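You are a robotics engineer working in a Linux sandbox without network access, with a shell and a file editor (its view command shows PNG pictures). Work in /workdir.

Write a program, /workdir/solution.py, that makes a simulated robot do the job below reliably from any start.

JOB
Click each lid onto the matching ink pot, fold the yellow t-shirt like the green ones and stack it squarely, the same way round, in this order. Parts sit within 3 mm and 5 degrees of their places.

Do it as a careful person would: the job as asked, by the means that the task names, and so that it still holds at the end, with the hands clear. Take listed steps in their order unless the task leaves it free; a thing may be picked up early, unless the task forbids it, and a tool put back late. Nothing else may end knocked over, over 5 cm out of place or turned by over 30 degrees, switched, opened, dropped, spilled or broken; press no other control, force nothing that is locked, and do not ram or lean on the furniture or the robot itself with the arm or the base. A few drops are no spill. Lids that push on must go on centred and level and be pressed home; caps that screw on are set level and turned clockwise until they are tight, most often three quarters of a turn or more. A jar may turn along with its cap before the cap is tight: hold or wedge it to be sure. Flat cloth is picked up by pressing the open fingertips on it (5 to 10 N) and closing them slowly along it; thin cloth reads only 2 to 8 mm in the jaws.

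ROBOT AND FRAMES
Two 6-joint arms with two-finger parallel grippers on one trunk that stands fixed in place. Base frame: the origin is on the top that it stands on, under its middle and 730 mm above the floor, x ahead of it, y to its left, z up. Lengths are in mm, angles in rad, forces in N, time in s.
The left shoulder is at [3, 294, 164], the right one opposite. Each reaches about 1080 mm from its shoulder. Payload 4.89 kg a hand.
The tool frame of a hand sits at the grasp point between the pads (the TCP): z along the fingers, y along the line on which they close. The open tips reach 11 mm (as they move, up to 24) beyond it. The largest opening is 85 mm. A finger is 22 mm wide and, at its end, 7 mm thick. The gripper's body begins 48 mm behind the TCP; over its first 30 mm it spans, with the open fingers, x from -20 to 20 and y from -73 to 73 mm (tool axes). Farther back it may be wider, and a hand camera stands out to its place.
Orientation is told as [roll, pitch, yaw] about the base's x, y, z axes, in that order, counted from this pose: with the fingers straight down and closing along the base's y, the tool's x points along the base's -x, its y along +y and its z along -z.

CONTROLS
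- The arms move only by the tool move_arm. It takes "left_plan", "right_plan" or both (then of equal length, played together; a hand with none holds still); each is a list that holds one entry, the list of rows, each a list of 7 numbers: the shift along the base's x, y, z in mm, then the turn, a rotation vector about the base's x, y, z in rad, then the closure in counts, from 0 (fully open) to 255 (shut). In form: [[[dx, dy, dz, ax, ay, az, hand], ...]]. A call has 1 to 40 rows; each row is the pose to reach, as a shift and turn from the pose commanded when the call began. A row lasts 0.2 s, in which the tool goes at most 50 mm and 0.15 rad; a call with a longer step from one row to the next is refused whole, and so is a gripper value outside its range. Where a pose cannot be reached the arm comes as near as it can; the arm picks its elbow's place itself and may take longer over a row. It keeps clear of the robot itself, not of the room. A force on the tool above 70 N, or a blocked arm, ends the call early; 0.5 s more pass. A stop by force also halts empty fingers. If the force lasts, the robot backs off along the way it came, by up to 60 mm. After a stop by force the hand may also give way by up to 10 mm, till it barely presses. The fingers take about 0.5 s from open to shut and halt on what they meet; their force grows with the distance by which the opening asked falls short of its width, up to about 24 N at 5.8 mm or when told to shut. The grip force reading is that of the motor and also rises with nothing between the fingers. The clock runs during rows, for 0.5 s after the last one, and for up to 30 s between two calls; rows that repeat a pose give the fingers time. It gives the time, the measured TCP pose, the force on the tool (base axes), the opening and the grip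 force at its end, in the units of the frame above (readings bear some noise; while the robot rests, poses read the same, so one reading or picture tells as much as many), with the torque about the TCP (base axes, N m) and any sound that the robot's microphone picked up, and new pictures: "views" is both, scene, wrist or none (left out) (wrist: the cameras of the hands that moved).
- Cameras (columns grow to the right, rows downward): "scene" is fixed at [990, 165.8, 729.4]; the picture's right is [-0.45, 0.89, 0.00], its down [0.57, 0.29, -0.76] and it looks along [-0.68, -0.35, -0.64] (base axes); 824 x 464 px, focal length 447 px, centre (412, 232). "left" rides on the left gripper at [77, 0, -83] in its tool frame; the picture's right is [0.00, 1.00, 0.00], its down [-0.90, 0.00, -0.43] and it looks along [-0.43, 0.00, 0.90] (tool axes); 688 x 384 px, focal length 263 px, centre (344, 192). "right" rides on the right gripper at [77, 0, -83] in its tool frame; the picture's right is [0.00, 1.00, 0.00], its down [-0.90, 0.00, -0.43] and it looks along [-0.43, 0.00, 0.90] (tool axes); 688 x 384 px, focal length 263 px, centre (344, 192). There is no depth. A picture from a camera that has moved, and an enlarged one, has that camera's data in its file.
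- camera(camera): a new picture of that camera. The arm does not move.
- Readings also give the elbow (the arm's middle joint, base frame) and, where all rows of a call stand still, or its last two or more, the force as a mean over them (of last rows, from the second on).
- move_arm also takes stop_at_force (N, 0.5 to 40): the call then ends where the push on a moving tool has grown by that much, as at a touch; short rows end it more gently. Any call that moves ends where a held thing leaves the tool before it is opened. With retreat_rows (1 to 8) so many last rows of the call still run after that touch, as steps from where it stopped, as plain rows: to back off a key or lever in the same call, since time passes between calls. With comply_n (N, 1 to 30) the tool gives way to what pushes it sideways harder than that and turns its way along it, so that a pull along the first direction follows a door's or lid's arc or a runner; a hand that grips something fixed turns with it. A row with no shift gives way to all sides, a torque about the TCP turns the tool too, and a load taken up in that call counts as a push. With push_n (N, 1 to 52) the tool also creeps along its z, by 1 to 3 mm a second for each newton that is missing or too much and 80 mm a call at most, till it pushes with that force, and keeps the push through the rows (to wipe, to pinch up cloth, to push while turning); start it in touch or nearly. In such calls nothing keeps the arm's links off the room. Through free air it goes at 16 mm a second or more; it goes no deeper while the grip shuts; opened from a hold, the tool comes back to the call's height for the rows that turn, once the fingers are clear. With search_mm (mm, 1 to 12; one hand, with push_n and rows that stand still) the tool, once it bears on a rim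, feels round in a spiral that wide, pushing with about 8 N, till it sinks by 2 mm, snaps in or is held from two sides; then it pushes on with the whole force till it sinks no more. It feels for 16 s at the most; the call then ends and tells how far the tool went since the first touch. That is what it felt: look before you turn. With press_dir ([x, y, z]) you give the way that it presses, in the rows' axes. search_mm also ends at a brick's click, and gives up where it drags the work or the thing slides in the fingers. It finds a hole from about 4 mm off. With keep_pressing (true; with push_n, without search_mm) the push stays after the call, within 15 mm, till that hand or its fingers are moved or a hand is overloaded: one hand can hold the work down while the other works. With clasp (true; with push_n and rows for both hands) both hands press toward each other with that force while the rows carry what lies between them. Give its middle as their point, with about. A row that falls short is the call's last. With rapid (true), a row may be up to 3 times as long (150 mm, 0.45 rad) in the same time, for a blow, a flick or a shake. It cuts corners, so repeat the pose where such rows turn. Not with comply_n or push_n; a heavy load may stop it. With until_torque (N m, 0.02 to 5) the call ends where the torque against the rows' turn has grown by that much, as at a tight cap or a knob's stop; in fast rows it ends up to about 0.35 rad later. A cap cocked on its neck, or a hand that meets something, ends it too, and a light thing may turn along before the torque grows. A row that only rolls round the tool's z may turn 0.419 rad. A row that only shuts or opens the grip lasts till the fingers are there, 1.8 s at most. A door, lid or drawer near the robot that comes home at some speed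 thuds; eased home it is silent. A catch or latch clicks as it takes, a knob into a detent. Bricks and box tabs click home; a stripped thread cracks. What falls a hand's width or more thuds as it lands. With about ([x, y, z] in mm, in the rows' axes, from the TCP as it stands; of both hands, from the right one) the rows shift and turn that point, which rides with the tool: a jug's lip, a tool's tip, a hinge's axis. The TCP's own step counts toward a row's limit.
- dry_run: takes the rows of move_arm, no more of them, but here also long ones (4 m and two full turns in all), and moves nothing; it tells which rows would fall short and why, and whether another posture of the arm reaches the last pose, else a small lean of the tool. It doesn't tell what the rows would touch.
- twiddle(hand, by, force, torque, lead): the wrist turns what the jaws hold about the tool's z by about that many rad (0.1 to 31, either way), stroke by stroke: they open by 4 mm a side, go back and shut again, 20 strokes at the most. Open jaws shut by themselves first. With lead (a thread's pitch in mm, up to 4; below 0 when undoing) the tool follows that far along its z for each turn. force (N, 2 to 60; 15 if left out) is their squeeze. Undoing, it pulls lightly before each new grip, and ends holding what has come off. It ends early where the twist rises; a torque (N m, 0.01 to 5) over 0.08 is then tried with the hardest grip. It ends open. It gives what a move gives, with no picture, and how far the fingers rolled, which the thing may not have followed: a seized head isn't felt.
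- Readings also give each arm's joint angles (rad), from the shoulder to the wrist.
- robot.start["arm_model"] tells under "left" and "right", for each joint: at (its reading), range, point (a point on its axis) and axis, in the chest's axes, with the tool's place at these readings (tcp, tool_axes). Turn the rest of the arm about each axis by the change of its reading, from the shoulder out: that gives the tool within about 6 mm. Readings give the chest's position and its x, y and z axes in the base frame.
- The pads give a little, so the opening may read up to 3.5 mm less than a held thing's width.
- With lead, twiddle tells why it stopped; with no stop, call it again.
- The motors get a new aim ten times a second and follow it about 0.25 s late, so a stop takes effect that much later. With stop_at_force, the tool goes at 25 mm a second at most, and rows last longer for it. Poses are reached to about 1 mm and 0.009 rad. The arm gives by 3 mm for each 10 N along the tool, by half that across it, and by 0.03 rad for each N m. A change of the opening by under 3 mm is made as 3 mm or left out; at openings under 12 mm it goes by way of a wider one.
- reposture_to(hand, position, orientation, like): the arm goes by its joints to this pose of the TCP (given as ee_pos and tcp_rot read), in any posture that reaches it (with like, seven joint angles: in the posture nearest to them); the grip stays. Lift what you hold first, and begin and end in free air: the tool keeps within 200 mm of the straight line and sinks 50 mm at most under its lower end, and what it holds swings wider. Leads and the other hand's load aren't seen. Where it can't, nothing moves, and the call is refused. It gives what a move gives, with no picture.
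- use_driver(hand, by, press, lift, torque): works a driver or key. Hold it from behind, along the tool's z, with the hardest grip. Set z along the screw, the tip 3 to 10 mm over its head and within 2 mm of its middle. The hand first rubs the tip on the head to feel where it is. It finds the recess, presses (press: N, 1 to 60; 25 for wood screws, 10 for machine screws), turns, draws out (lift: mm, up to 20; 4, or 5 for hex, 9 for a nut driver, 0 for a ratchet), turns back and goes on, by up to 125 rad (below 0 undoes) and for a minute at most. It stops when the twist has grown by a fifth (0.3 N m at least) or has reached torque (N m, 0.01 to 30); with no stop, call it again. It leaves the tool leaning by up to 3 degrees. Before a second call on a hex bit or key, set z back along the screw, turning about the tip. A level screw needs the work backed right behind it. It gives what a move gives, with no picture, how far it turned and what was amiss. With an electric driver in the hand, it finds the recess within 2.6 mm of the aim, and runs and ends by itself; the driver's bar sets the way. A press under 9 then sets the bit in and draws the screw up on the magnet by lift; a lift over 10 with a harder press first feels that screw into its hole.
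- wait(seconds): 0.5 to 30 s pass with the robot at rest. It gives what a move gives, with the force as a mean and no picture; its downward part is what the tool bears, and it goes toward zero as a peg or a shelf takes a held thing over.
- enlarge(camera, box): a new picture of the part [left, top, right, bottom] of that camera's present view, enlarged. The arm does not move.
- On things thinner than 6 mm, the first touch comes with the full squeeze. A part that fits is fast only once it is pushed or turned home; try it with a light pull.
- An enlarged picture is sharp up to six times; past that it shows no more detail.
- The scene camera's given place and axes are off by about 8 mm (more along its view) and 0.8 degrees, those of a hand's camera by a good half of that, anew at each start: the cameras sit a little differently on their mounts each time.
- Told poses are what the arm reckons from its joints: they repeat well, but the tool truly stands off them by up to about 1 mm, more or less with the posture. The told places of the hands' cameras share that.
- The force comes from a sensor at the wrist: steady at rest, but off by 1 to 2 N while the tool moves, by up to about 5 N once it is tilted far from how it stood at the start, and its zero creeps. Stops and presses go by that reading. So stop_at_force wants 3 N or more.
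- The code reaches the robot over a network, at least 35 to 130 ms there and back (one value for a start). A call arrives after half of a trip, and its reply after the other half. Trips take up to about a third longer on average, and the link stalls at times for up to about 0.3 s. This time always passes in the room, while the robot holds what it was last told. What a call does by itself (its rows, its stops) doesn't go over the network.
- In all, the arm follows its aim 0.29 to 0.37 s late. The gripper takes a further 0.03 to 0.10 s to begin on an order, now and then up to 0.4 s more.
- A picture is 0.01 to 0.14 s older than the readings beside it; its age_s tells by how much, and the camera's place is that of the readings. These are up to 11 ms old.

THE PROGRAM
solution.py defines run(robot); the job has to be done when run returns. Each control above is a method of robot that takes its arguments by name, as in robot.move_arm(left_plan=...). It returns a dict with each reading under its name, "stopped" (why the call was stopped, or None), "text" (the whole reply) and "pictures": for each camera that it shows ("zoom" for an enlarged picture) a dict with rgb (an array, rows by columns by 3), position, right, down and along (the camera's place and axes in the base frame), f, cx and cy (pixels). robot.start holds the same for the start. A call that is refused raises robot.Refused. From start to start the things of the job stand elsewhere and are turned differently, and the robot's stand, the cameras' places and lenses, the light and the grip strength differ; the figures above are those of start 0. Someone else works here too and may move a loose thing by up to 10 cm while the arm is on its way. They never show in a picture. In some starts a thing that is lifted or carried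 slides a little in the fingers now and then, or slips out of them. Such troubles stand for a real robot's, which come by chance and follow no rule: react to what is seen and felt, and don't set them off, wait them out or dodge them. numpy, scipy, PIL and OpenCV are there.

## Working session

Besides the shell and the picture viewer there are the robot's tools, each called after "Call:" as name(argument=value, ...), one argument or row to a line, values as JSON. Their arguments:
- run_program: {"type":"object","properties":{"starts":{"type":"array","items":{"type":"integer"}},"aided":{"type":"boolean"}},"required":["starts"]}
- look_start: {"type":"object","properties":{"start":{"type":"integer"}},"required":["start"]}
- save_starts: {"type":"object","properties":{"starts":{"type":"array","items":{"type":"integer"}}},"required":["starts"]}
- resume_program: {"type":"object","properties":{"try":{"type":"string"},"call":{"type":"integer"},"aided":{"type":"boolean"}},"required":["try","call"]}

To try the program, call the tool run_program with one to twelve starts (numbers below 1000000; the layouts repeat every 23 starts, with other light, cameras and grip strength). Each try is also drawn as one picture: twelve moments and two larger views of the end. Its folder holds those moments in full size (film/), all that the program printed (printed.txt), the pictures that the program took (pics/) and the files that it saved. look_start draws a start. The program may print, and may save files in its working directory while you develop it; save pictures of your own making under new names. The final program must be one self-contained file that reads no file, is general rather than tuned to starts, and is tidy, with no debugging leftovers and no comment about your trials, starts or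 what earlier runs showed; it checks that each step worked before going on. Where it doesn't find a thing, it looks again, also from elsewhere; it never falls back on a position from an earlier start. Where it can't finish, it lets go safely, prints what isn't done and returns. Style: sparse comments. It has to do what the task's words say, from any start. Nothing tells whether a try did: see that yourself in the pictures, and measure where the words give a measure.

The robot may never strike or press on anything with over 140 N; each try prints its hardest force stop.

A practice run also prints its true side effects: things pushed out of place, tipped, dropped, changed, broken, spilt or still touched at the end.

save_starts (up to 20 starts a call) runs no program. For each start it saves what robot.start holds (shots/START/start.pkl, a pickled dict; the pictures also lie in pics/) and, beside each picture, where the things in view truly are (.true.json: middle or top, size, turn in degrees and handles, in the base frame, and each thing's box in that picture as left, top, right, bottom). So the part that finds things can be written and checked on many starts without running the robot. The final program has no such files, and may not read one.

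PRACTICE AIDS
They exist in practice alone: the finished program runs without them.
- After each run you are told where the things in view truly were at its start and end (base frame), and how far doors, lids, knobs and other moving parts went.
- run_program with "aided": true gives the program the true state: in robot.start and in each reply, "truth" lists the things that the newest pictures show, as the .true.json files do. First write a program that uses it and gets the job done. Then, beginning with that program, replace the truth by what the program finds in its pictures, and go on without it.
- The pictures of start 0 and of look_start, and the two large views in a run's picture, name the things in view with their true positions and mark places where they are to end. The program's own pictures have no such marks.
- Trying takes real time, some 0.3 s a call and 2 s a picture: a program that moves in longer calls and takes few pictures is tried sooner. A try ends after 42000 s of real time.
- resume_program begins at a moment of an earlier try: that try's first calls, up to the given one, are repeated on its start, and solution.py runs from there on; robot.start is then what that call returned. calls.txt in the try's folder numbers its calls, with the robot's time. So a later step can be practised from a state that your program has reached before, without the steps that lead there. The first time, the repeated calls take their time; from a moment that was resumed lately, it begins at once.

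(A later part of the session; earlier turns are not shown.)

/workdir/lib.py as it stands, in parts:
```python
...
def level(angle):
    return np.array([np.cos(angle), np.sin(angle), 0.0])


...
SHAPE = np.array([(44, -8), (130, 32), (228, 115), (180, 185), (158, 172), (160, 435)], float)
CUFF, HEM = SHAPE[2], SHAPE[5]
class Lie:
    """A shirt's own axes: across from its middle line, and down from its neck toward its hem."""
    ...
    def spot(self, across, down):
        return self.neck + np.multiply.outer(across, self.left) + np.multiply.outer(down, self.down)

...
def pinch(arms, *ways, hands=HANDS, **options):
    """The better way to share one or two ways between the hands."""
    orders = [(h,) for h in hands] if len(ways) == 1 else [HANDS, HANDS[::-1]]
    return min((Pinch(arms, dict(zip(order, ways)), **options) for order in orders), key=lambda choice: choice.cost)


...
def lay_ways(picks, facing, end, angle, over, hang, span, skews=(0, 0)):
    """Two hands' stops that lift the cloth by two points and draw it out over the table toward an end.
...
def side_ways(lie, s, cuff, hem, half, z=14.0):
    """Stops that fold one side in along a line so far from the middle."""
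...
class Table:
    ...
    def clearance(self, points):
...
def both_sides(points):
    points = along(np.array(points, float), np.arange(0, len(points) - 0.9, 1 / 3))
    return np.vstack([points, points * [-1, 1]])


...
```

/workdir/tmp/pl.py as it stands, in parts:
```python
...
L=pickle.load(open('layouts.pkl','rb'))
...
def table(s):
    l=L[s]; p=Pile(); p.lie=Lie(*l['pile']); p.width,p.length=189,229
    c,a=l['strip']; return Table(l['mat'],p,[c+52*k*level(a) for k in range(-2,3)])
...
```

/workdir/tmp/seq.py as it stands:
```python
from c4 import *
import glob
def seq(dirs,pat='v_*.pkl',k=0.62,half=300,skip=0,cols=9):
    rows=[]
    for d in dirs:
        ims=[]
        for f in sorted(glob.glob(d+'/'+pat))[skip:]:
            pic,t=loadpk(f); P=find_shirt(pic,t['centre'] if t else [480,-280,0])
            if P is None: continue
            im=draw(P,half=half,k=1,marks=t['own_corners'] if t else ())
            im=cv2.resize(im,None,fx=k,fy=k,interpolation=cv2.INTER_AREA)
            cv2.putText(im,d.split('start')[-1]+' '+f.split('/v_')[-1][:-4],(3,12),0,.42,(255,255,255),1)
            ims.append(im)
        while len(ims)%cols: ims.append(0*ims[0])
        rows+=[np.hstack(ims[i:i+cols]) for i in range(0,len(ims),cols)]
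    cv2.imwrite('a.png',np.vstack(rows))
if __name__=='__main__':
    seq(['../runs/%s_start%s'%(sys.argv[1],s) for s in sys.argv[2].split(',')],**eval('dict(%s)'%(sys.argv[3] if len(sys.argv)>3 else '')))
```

View /workdir/tmp/a.png

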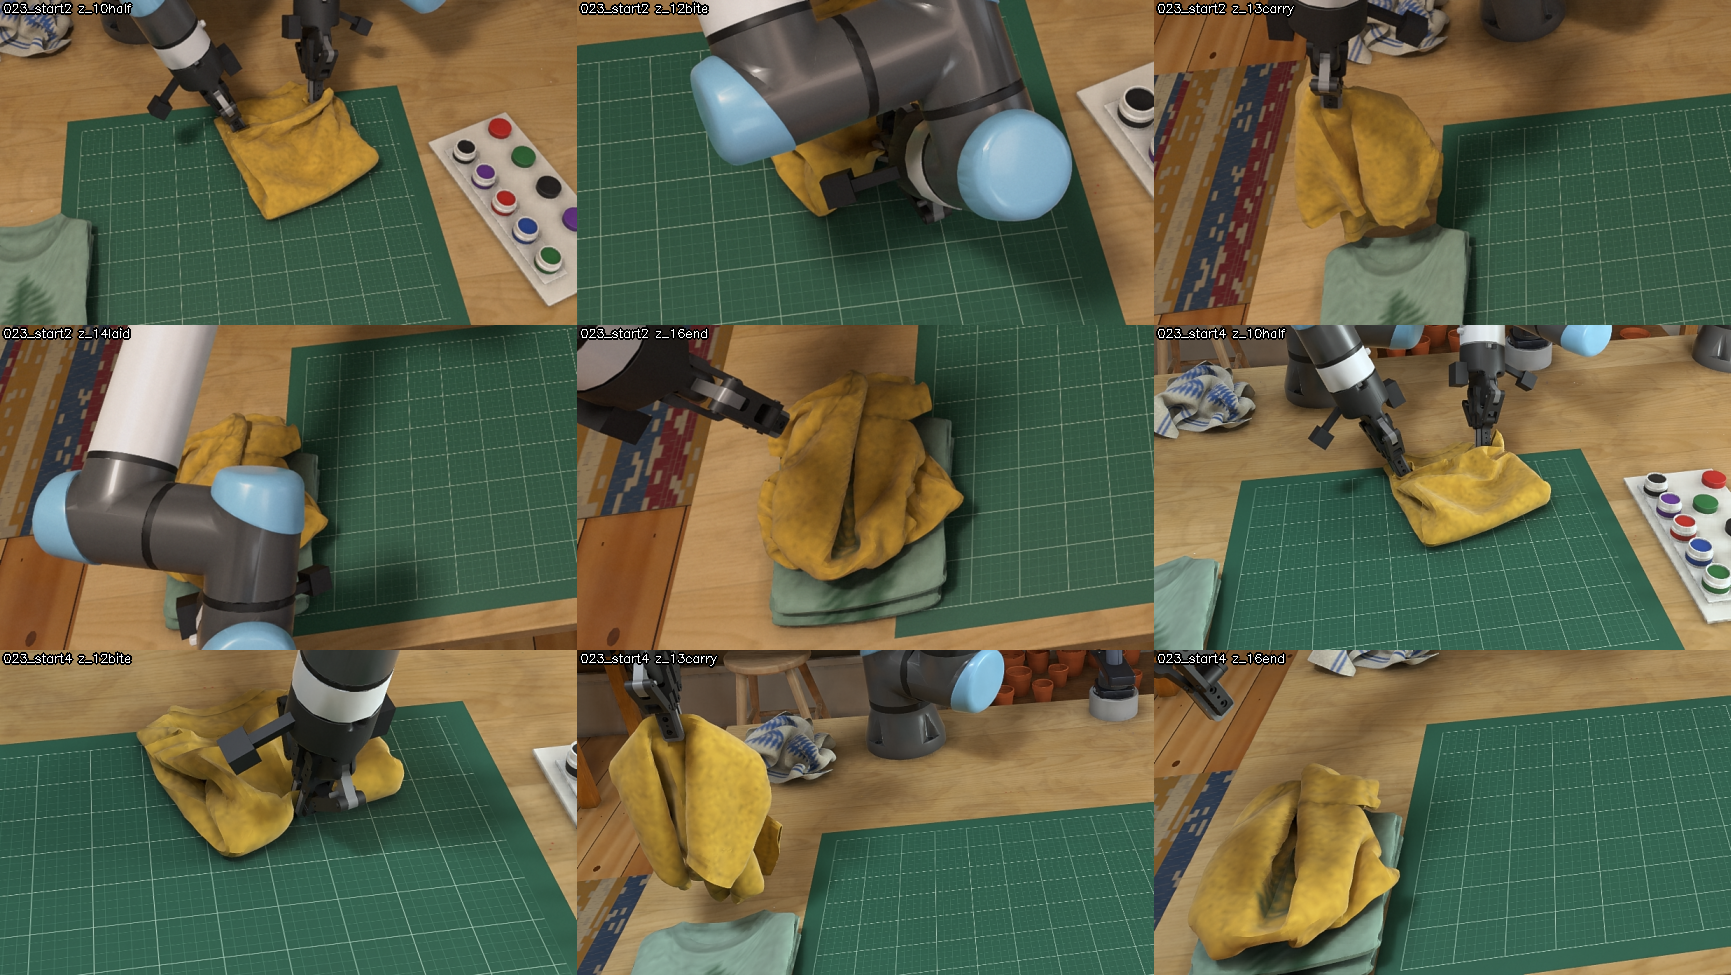

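```bash
cd /workdir/tmp
python seq.py 023 19,3,20,5,15 "skip=0,cols=9,k=0.66" && for s in 19 3 20 5 15; do echo == $s; grep "\] body\|\] fetch\|\] cuffs\|\] hem\|\] span\|] pinch" ../runs/023_start$s/log.txt | sed -E 's/array\(\[[^]]*\]\),? ?//g; s/^\[[0-9]+\] //; s/([0-9]\.[0-9])[0-9]+/\1/g; s/\[[-0-9. ]+\]//g; s/[{}()\x27:]//g; s/\[\]//g' | cut -c1-60 | tr '\n' ';' | tr -s ' '; echo; done
```

```text
== 19
body 0.4 False 139 0.0 26324.0;fetch 0.6 ;pinch right 4.1 ;body 0.6 False 111 0.0 34640.0;cuffs 3.6 ;pinch left 4.8, right 4.3 ;span 455.9 445;body 0.7 False 301 0.0 60052.0;cuffs 2.9 ;pinch left 4.1, right 7.1 ;span 485.8 445;body 0.7 False 300 48.0 62692.0;cuffs 2.9 ;pinch left 4.8, right 4.8 ;span 485.4 445;body 0.7 False 279 84.0 58344.0;cuffs 2.9 ;pinch left 4.3, right 7.1 ;span 488.4 445;body 0.7 False 280 328.0 57412.0;cuffs 2.9 ;pinch left 4.8, right 7.1 ;span 485.7 445;body 0.7 False 282 716.0 58660.0;cuffs 2.9 ;pinch left 4.1, right 8.0 ;span 483.7 445;
== 3
body 0.4 False 171 0.0 26940.0;fetch 0.4 ;pinch right 4.9 ;body 0.6 False 220 0.0 50388.0;cuffs 6.5 ;pinch left 7.5, right 4.1 ;span 466.5 445;body 0.6 False 254 0.0 67640.0;cuffs 2.6 ;pinch left 7.5, right 5.2 ;span 488.8 445;body 0.7 False 259 0.0 87756.0;cuffs 2.9 ;pinch left 3.5, right 8.1 ;span 489.5 445;body 0.7 False 212 0.0 63348.0;cuffs 2.6 ;pinch left 4.1, right 4.1 ;span 494.6 445;body 0.6 False 212 0.0 63484.0;cuffs 2.6 ;pinch left 5.5, right 4.3 ;span 481.2 445;body 0.7 False 208 0.0 80940.0;cuffs 2.6 ;pinch left 5.2, right 4.1 ;span 496.6 445;
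== 20
body 0.4 False 172 0.0 26572.0;fetch 1.7 ;pinch right 4.5 ;body 0.6 False 205 0.0 53088.0;cuffs 7.0 ;pinch left 5.7, right 4.8 ;span 447.8 445;body 0.9 False 283 0.0 98988.0;hem 6.9 True ;pinch right 2.4, left 3.3 ;span 292.9 284;body 0.9 False 420 0.0 129744.0;hem 6.8 False ;pinch left 3.3, right 3.3 ;span 298.2 284;body 0.9 False 422 0.0 134808.0;hem 6.8 False ;pinch left 3.6, right 3.3 ;span 294.4 284;body 1.0 False 420 0.0 131132.0;hem 6.8 False ;pinch left 3.3, right 3.6 ;span 298.0 284;body 1.0 False 421 0.0 131664.0;hem 6.8 False ;pinch left 3.6, right 2.7 ;span 304.7 284;
== 5
body 0.4 False 141 0.0 26228.0;fetch 0.1 ;pinch right 4.1 ;body 0.6 False 171 0.0 44976.0;cuffs 1.7 ;pinch left 4.8, right 8.8 ;span 471.2 445;body 0.6 False 258 0.0 72748.0;cuffs 1.5 ;pinch left 4.1, right 4.8 ;span 421.8 445;body 0.6 False 250 0.0 75068.0;cuffs 1.5 ;pinch left 3.2, right 4.1 ;span 469.6 445;body 0.6 False 296 0.0 65260.0;cuffs 1.4 ;pinch left 4.4, right 3.6 ;span 504.7 445;body 0.7 False 275 0.0 85620.0;cuffs 1.4 ;pinch left 6.0, right 3.6 ;span 504.6 445;body 0.6 False 278 0.0 86552.0;cuffs 1.4 ;pinch left 4.1, right 3.2 ;span 504.5 445;
== 15
body 0.4 False 141 0.0 26536.0;fetch 0.2 ;pinch right 4.7 ;body 0.6 False 269 0.0 55760.0;cuffs 1.8 ;pinch left 4.3, right 5.1 ;span 443.3 445;body 0.6 False 222 0.0 58724.0;cuffs 1.4 ;pinch left 6.2, right 3.5 ;span 461.4 445;body 0.7 False 250 0.0 86360.0;cuffs 1.5 ;pinch left 8.2, right 8.6 ;span 463.3 445;body 0.6 False 251 0.0 82688.0;cuffs 1.5 ;pinch left 5.1, right 4.7 ;span 469.3 445;body 0.6 False 262 0.0 82444.0;cuffs 1.5 ;pinch left 6.6, right 5.9 ;span 476.3 445;body 0.6 False 245 0.0 76492.0;cuffs 1.5 ;pinch left 8.6, right 9.0 ;span 468.8 445;
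```

View /workdir/tmp/a.png

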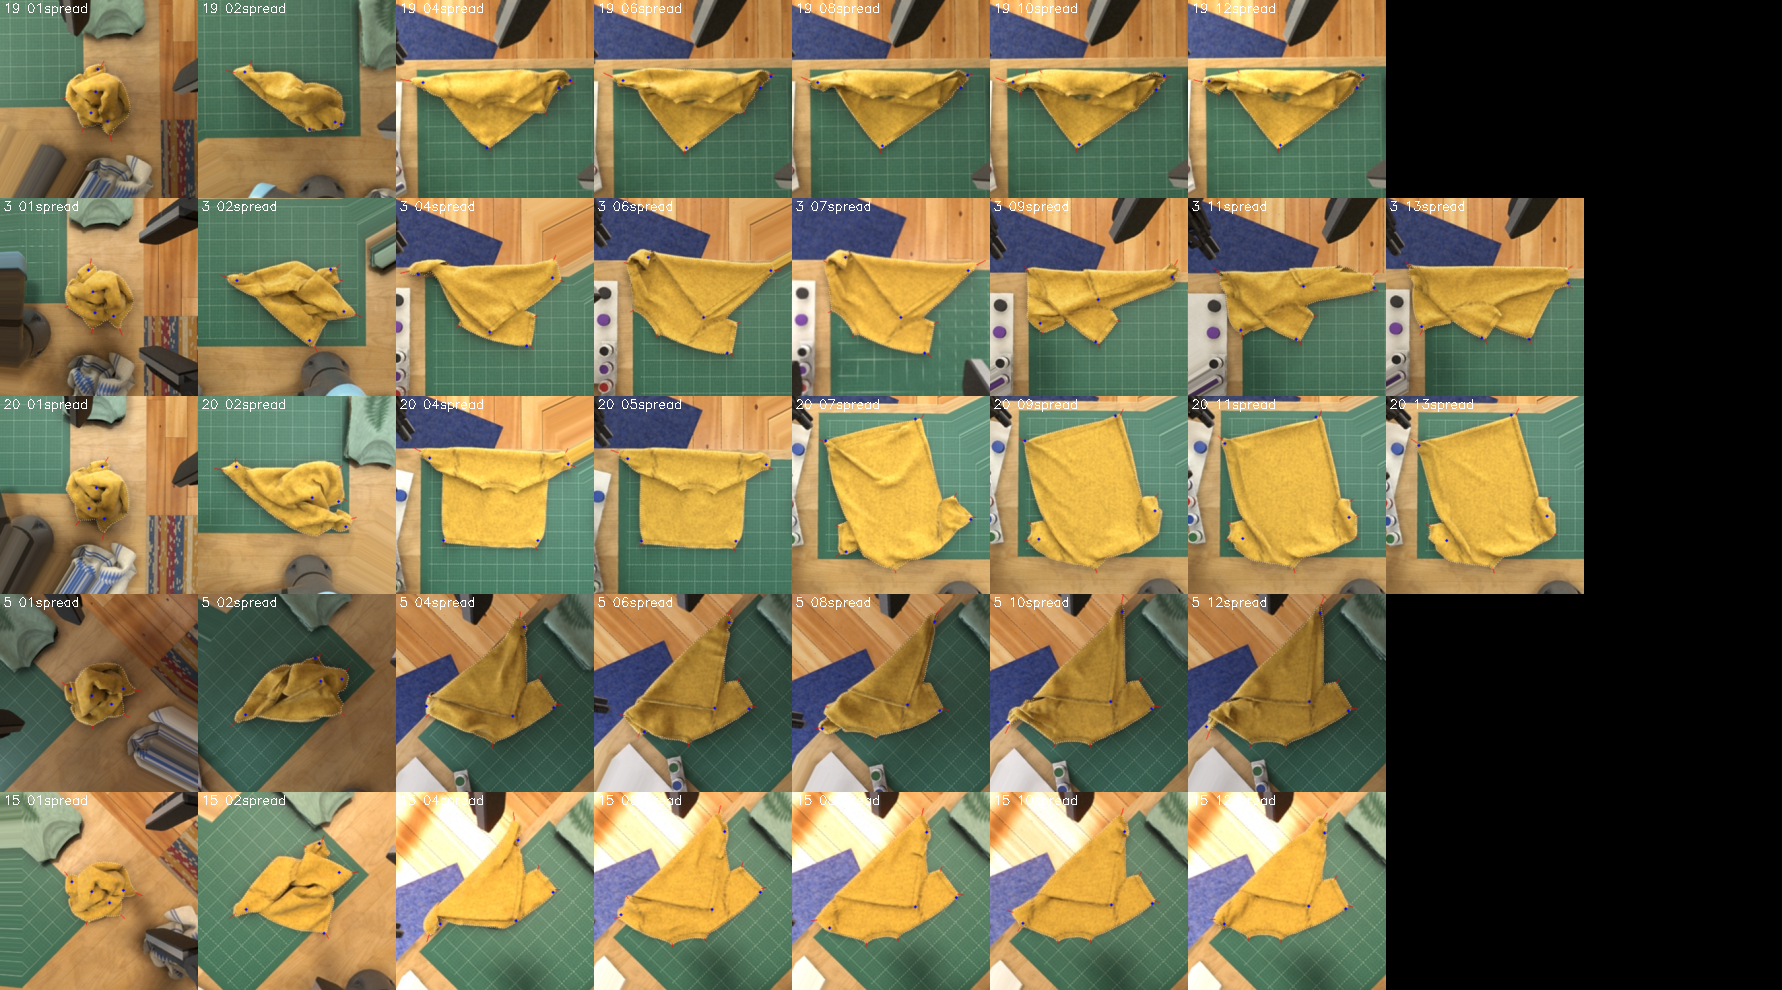

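```bash
cd /workdir/tmp && cat > fa.py <<'EOF'
from pl import *
f=lambda v:'%2.0f'%v if v<99 else ' -'
def skewed(way,a):
    way=np.array(way); way[:,3]+=a*np.linspace(1,0.6,len(way)); return way
def side(lie,s):
    best=(np.inf,'')
    for up in (0,60,120):
        w=side_ways(lie,s,lie.spot(s*CUFF[0],CUFF[1]),lie.spot(s*HEM[0],HEM[1]-up),93)
        for a in (0,0.7,-0.7):
            for b in (0,0.7,-0.7):
                e=up/40+1.5*abs(a)+1.5*abs(b)
                if e+1>best[0]: continue
                c=pinch(A,skewed(w[0],a),skewed(w[1],b)).cost+e
                if c<best[0]: best=(c,'%d%s%s'%(up//60,'0+-'[int(np.sign(a))],'0+-'[int(np.sign(b))]))
    return f(best[0])+'('+best[1]+')'
shape=both_sides(np.vstack([SHAPE,[0,435]]))
for s in eval(sys.argv[1]):
  T=table(s)
  print('layout',s,L[s]['mat'][0][:2].round(),np.degrees(T.axes.angle).round())
  for a in eval(sys.argv[2]):
    angle=T.axes.angle+np.radians(a); line=''
    for u in np.arange(20,141,40.):
        ok=[]
        for v in np.arange(60,-200,-10.):
            lie=Lie(T.axes.spot(u,v)-215*level(angle),angle)
            if T.clearance(lie.spot(*shape.T)).min()>=-5 and lie.neck[0]<690: ok.append(lie)
        if ok:
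            lie=ok[0]
            hem=Lie(T.axes.spot(70,T.width/2-20-300),T.axes.angle+np.pi)
            w=lay_ways([hem.spot(s*142,0.) for s in (1,-1)],T.axes.angle,lie.spot(0,411.),lie.angle,False,415,284)
            c=pinch(A,*w,inward=0.3).cost
            line+=' (%4d,%4d) lay%s'%(*lie.neck[:2],f(c))+(' sd%s/%s |'%(side(lie,1),side(lie,-1)) if c<99 else ' |')
    print('%3d'%a,line,flush=True)
EOF
timeout 560 python fa.py "[0,3,20]" "[150,160,170,180]" > o1.txt & timeout 560 python fa.py "[2,9,5,15]" "[150,165,180]"> o2.txt; wait; cat o1.txt o2.txt
```

```text
layout 0 [ 354. -270.] 0.0
150  ( 570,-357) lay - | ( 570,-317) lay - |
160  ( 586,-323) lay12 sd 6(20+)/ 3(00+) | ( 586,-283) lay 7 sd 6(20+)/ 1(000) |
170  ( 585,-247) lay16 sd 6(1++)/ 2(00+) | ( 585,-207) lay 6 sd 5(10+)/ 1(000) |
180  ( 599,-250) lay - | ( 599,-210) lay - |
layout 3 [ 375. -238.] -1.0
150  ( 589,-328) lay - |
160  ( 606,-294) lay - | ( 526,-253) lay 2 sd 5(0+0)/ 1(000) |
170  ( 616,-258) lay 5 sd 4(10+)/ 2(000) | ( 616,-218) lay 4 sd 4(10+)/ 1(000) |
180  ( 619,-221) lay - | ( 620,-181) lay 7 sd 4(10+)/ 2(000) |
layout 20 [ 412. -266.] 0.0
150  ( 628,-353) lay - | ( 628,-313) lay - |
160  ( 634,-319) lay - | ( 634,-279) lay - |
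170  ( 643,-283) lay11 sd 5(10+)/ 2(000) | ( 643,-243) lay 3 sd 4(10+)/ 1(000) | ( 643,-203) lay 3 sd 2(000)/ 1(000) |
180  ( 657,-246) lay11 sd 3(00+)/ 2(000) | ( 657,-206) lay 7 sd 3(00+)/ 1(000) |
layout 2 [ 512. -250.] 1.0
150  ( 688,-335) lay - | ( 688,-295) lay - |
165  ( 689,-283) lay - | ( 689,-243) lay - | ( 688,-203) lay - |
180  ( 686,-227) lay 5 sd 3(100)/ 1(000) | ( 685,-187) lay 3 sd 2(00+)/ 1(000) |
layout 9 [ 579. -267.] 0.0
150  ( 685,-354) lay - | ( 685,-314) lay - |
165  ( 686,-302) lay - | ( 686,-262) lay - | ( 596,-222) lay 3 sd 3(00-)/ 1(000) |
180  ( 684,-247) lay 7 sd 3(100)/ 2(000) | ( 664,-207) lay 6 sd 3(100)/ 1(000) |
layout 5 [ 439. -128.] 45.0
150  ( 625, -65) lay 7 sd 1(000)/ 1(000) | ( 583, -51) lay10 sd 1(000)/ 1(000) |
165  ( 561, -55) lay17 sd 1(000)/ 1(000) | ( 589,  28) lay - |
180  ( 598,  59) lay - |
layout 15 [396. -68.] 46.0
150  ( 602,  19) lay 6 sd 0(000)/ 0(000) | ( 573,  47) lay 4 sd 0(000)/ 1(000) |
165  ( 579,  70) lay10 sd 0(000)/ 0(000) | ( 551,  98) lay12 sd 0(000)/ 1(000) |
180  ( 545, 114) lay - | ( 516, 142) lay - |
```

```bash
cd /workdir; ls; ls src tmp runs | head -150; wc -l src/*.py
```

```text
build.sh
lib.py
lsum.py
mont.py
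old
pics
runs
shots
solution.py
src
start0
tmp
runs:
003_start2
004_start2
005_start1
005_start2
005_start4
006_start2
007_start2
008_start1
008_start12
008_start13
008_start17
008_start19
008_start2
008_start4
008_start8
009_start4
010_start0
011_start0
012_start1
012_start13
012_start14
012_start15
012_start16
012_start17
012_start19
012_start21
012_start22
012_start3
012_start5
012_start9
013_start13
013_start15
013_start17
014_start13
014_start15
014_start17
014_start21
015_start1
015_start13
015_start17
015_start22
015_start9
016_start13
016_start14
016_start15
016_start16
016_start19
016_start21
016_start22
016_start5
017_start15
017_start5
018_start12
018_start17
018_start2
018_start8
019_start12
019_start17
019_start2
019_start8
020_start1
020_start12
020_start13
020_start17
020_start19
020_start2
020_start4
020_start8
021_start19
022_start2
023_start0
023_start12
023_start15
023_start17
023_start19
023_start2
023_start20
023_start3
023_start4
023_start5
023_start8
023_start9

src:
a_geo.py
b_ink.py
body.py
c_lids.py
core.py
d_see.py
dev.py
e1.py
e2.py
e3.py
e4.py
e5.py
e6.py
e7.py
e_hands.py
f_shirt.py
g_job.py
kin.py
l1.py
l2.py
l3.py
l4.py
l5.py
vis.py
x1.py
x2.py
x3.py
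x4.py

tmp:
a.png
b.png
bd.py
c1.py
c2.py
c3.py
c4.py
cal.pkl
cal12.pkl
cal13.pkl
cal15.pkl
cal17.pkl
fa.py
fit.py
fit2.py
fm.py
km.py
lay.py
layouts.pkl
m.png
m0.png
m1.png
m2.png
m3.png
mk.py
mock.py
o.py
o1.txt
o2.txt
pl.py
pole.py
pv.py
seq.py
t1.py
t10.py
   456 src/a_geo.py
   194 src/b_ink.py
    30 src/body.py
   362 src/c_lids.py
   105 src/core.py
   154 src/d_see.py
    55 src/dev.py
    17 src/e1.py
    14 src/e2.py
    20 src/e3.py
    23 src/e4.py
    13 src/e5.py
    68 src/e6.py
    21 src/e7.py
   171 src/e_hands.py
   116 src/f_shirt.py
   246 src/g_job.py
    53 src/kin.py
    33 src/l1.py
    35 src/l2.py
    25 src/l3.py
     3 src/l4.py
    52 src/l5.py
    17 src/vis.py
    54 src/x1.py
    68 src/x2.py
    96 src/x3.py
    36 src/x4.py
  2537 total
```

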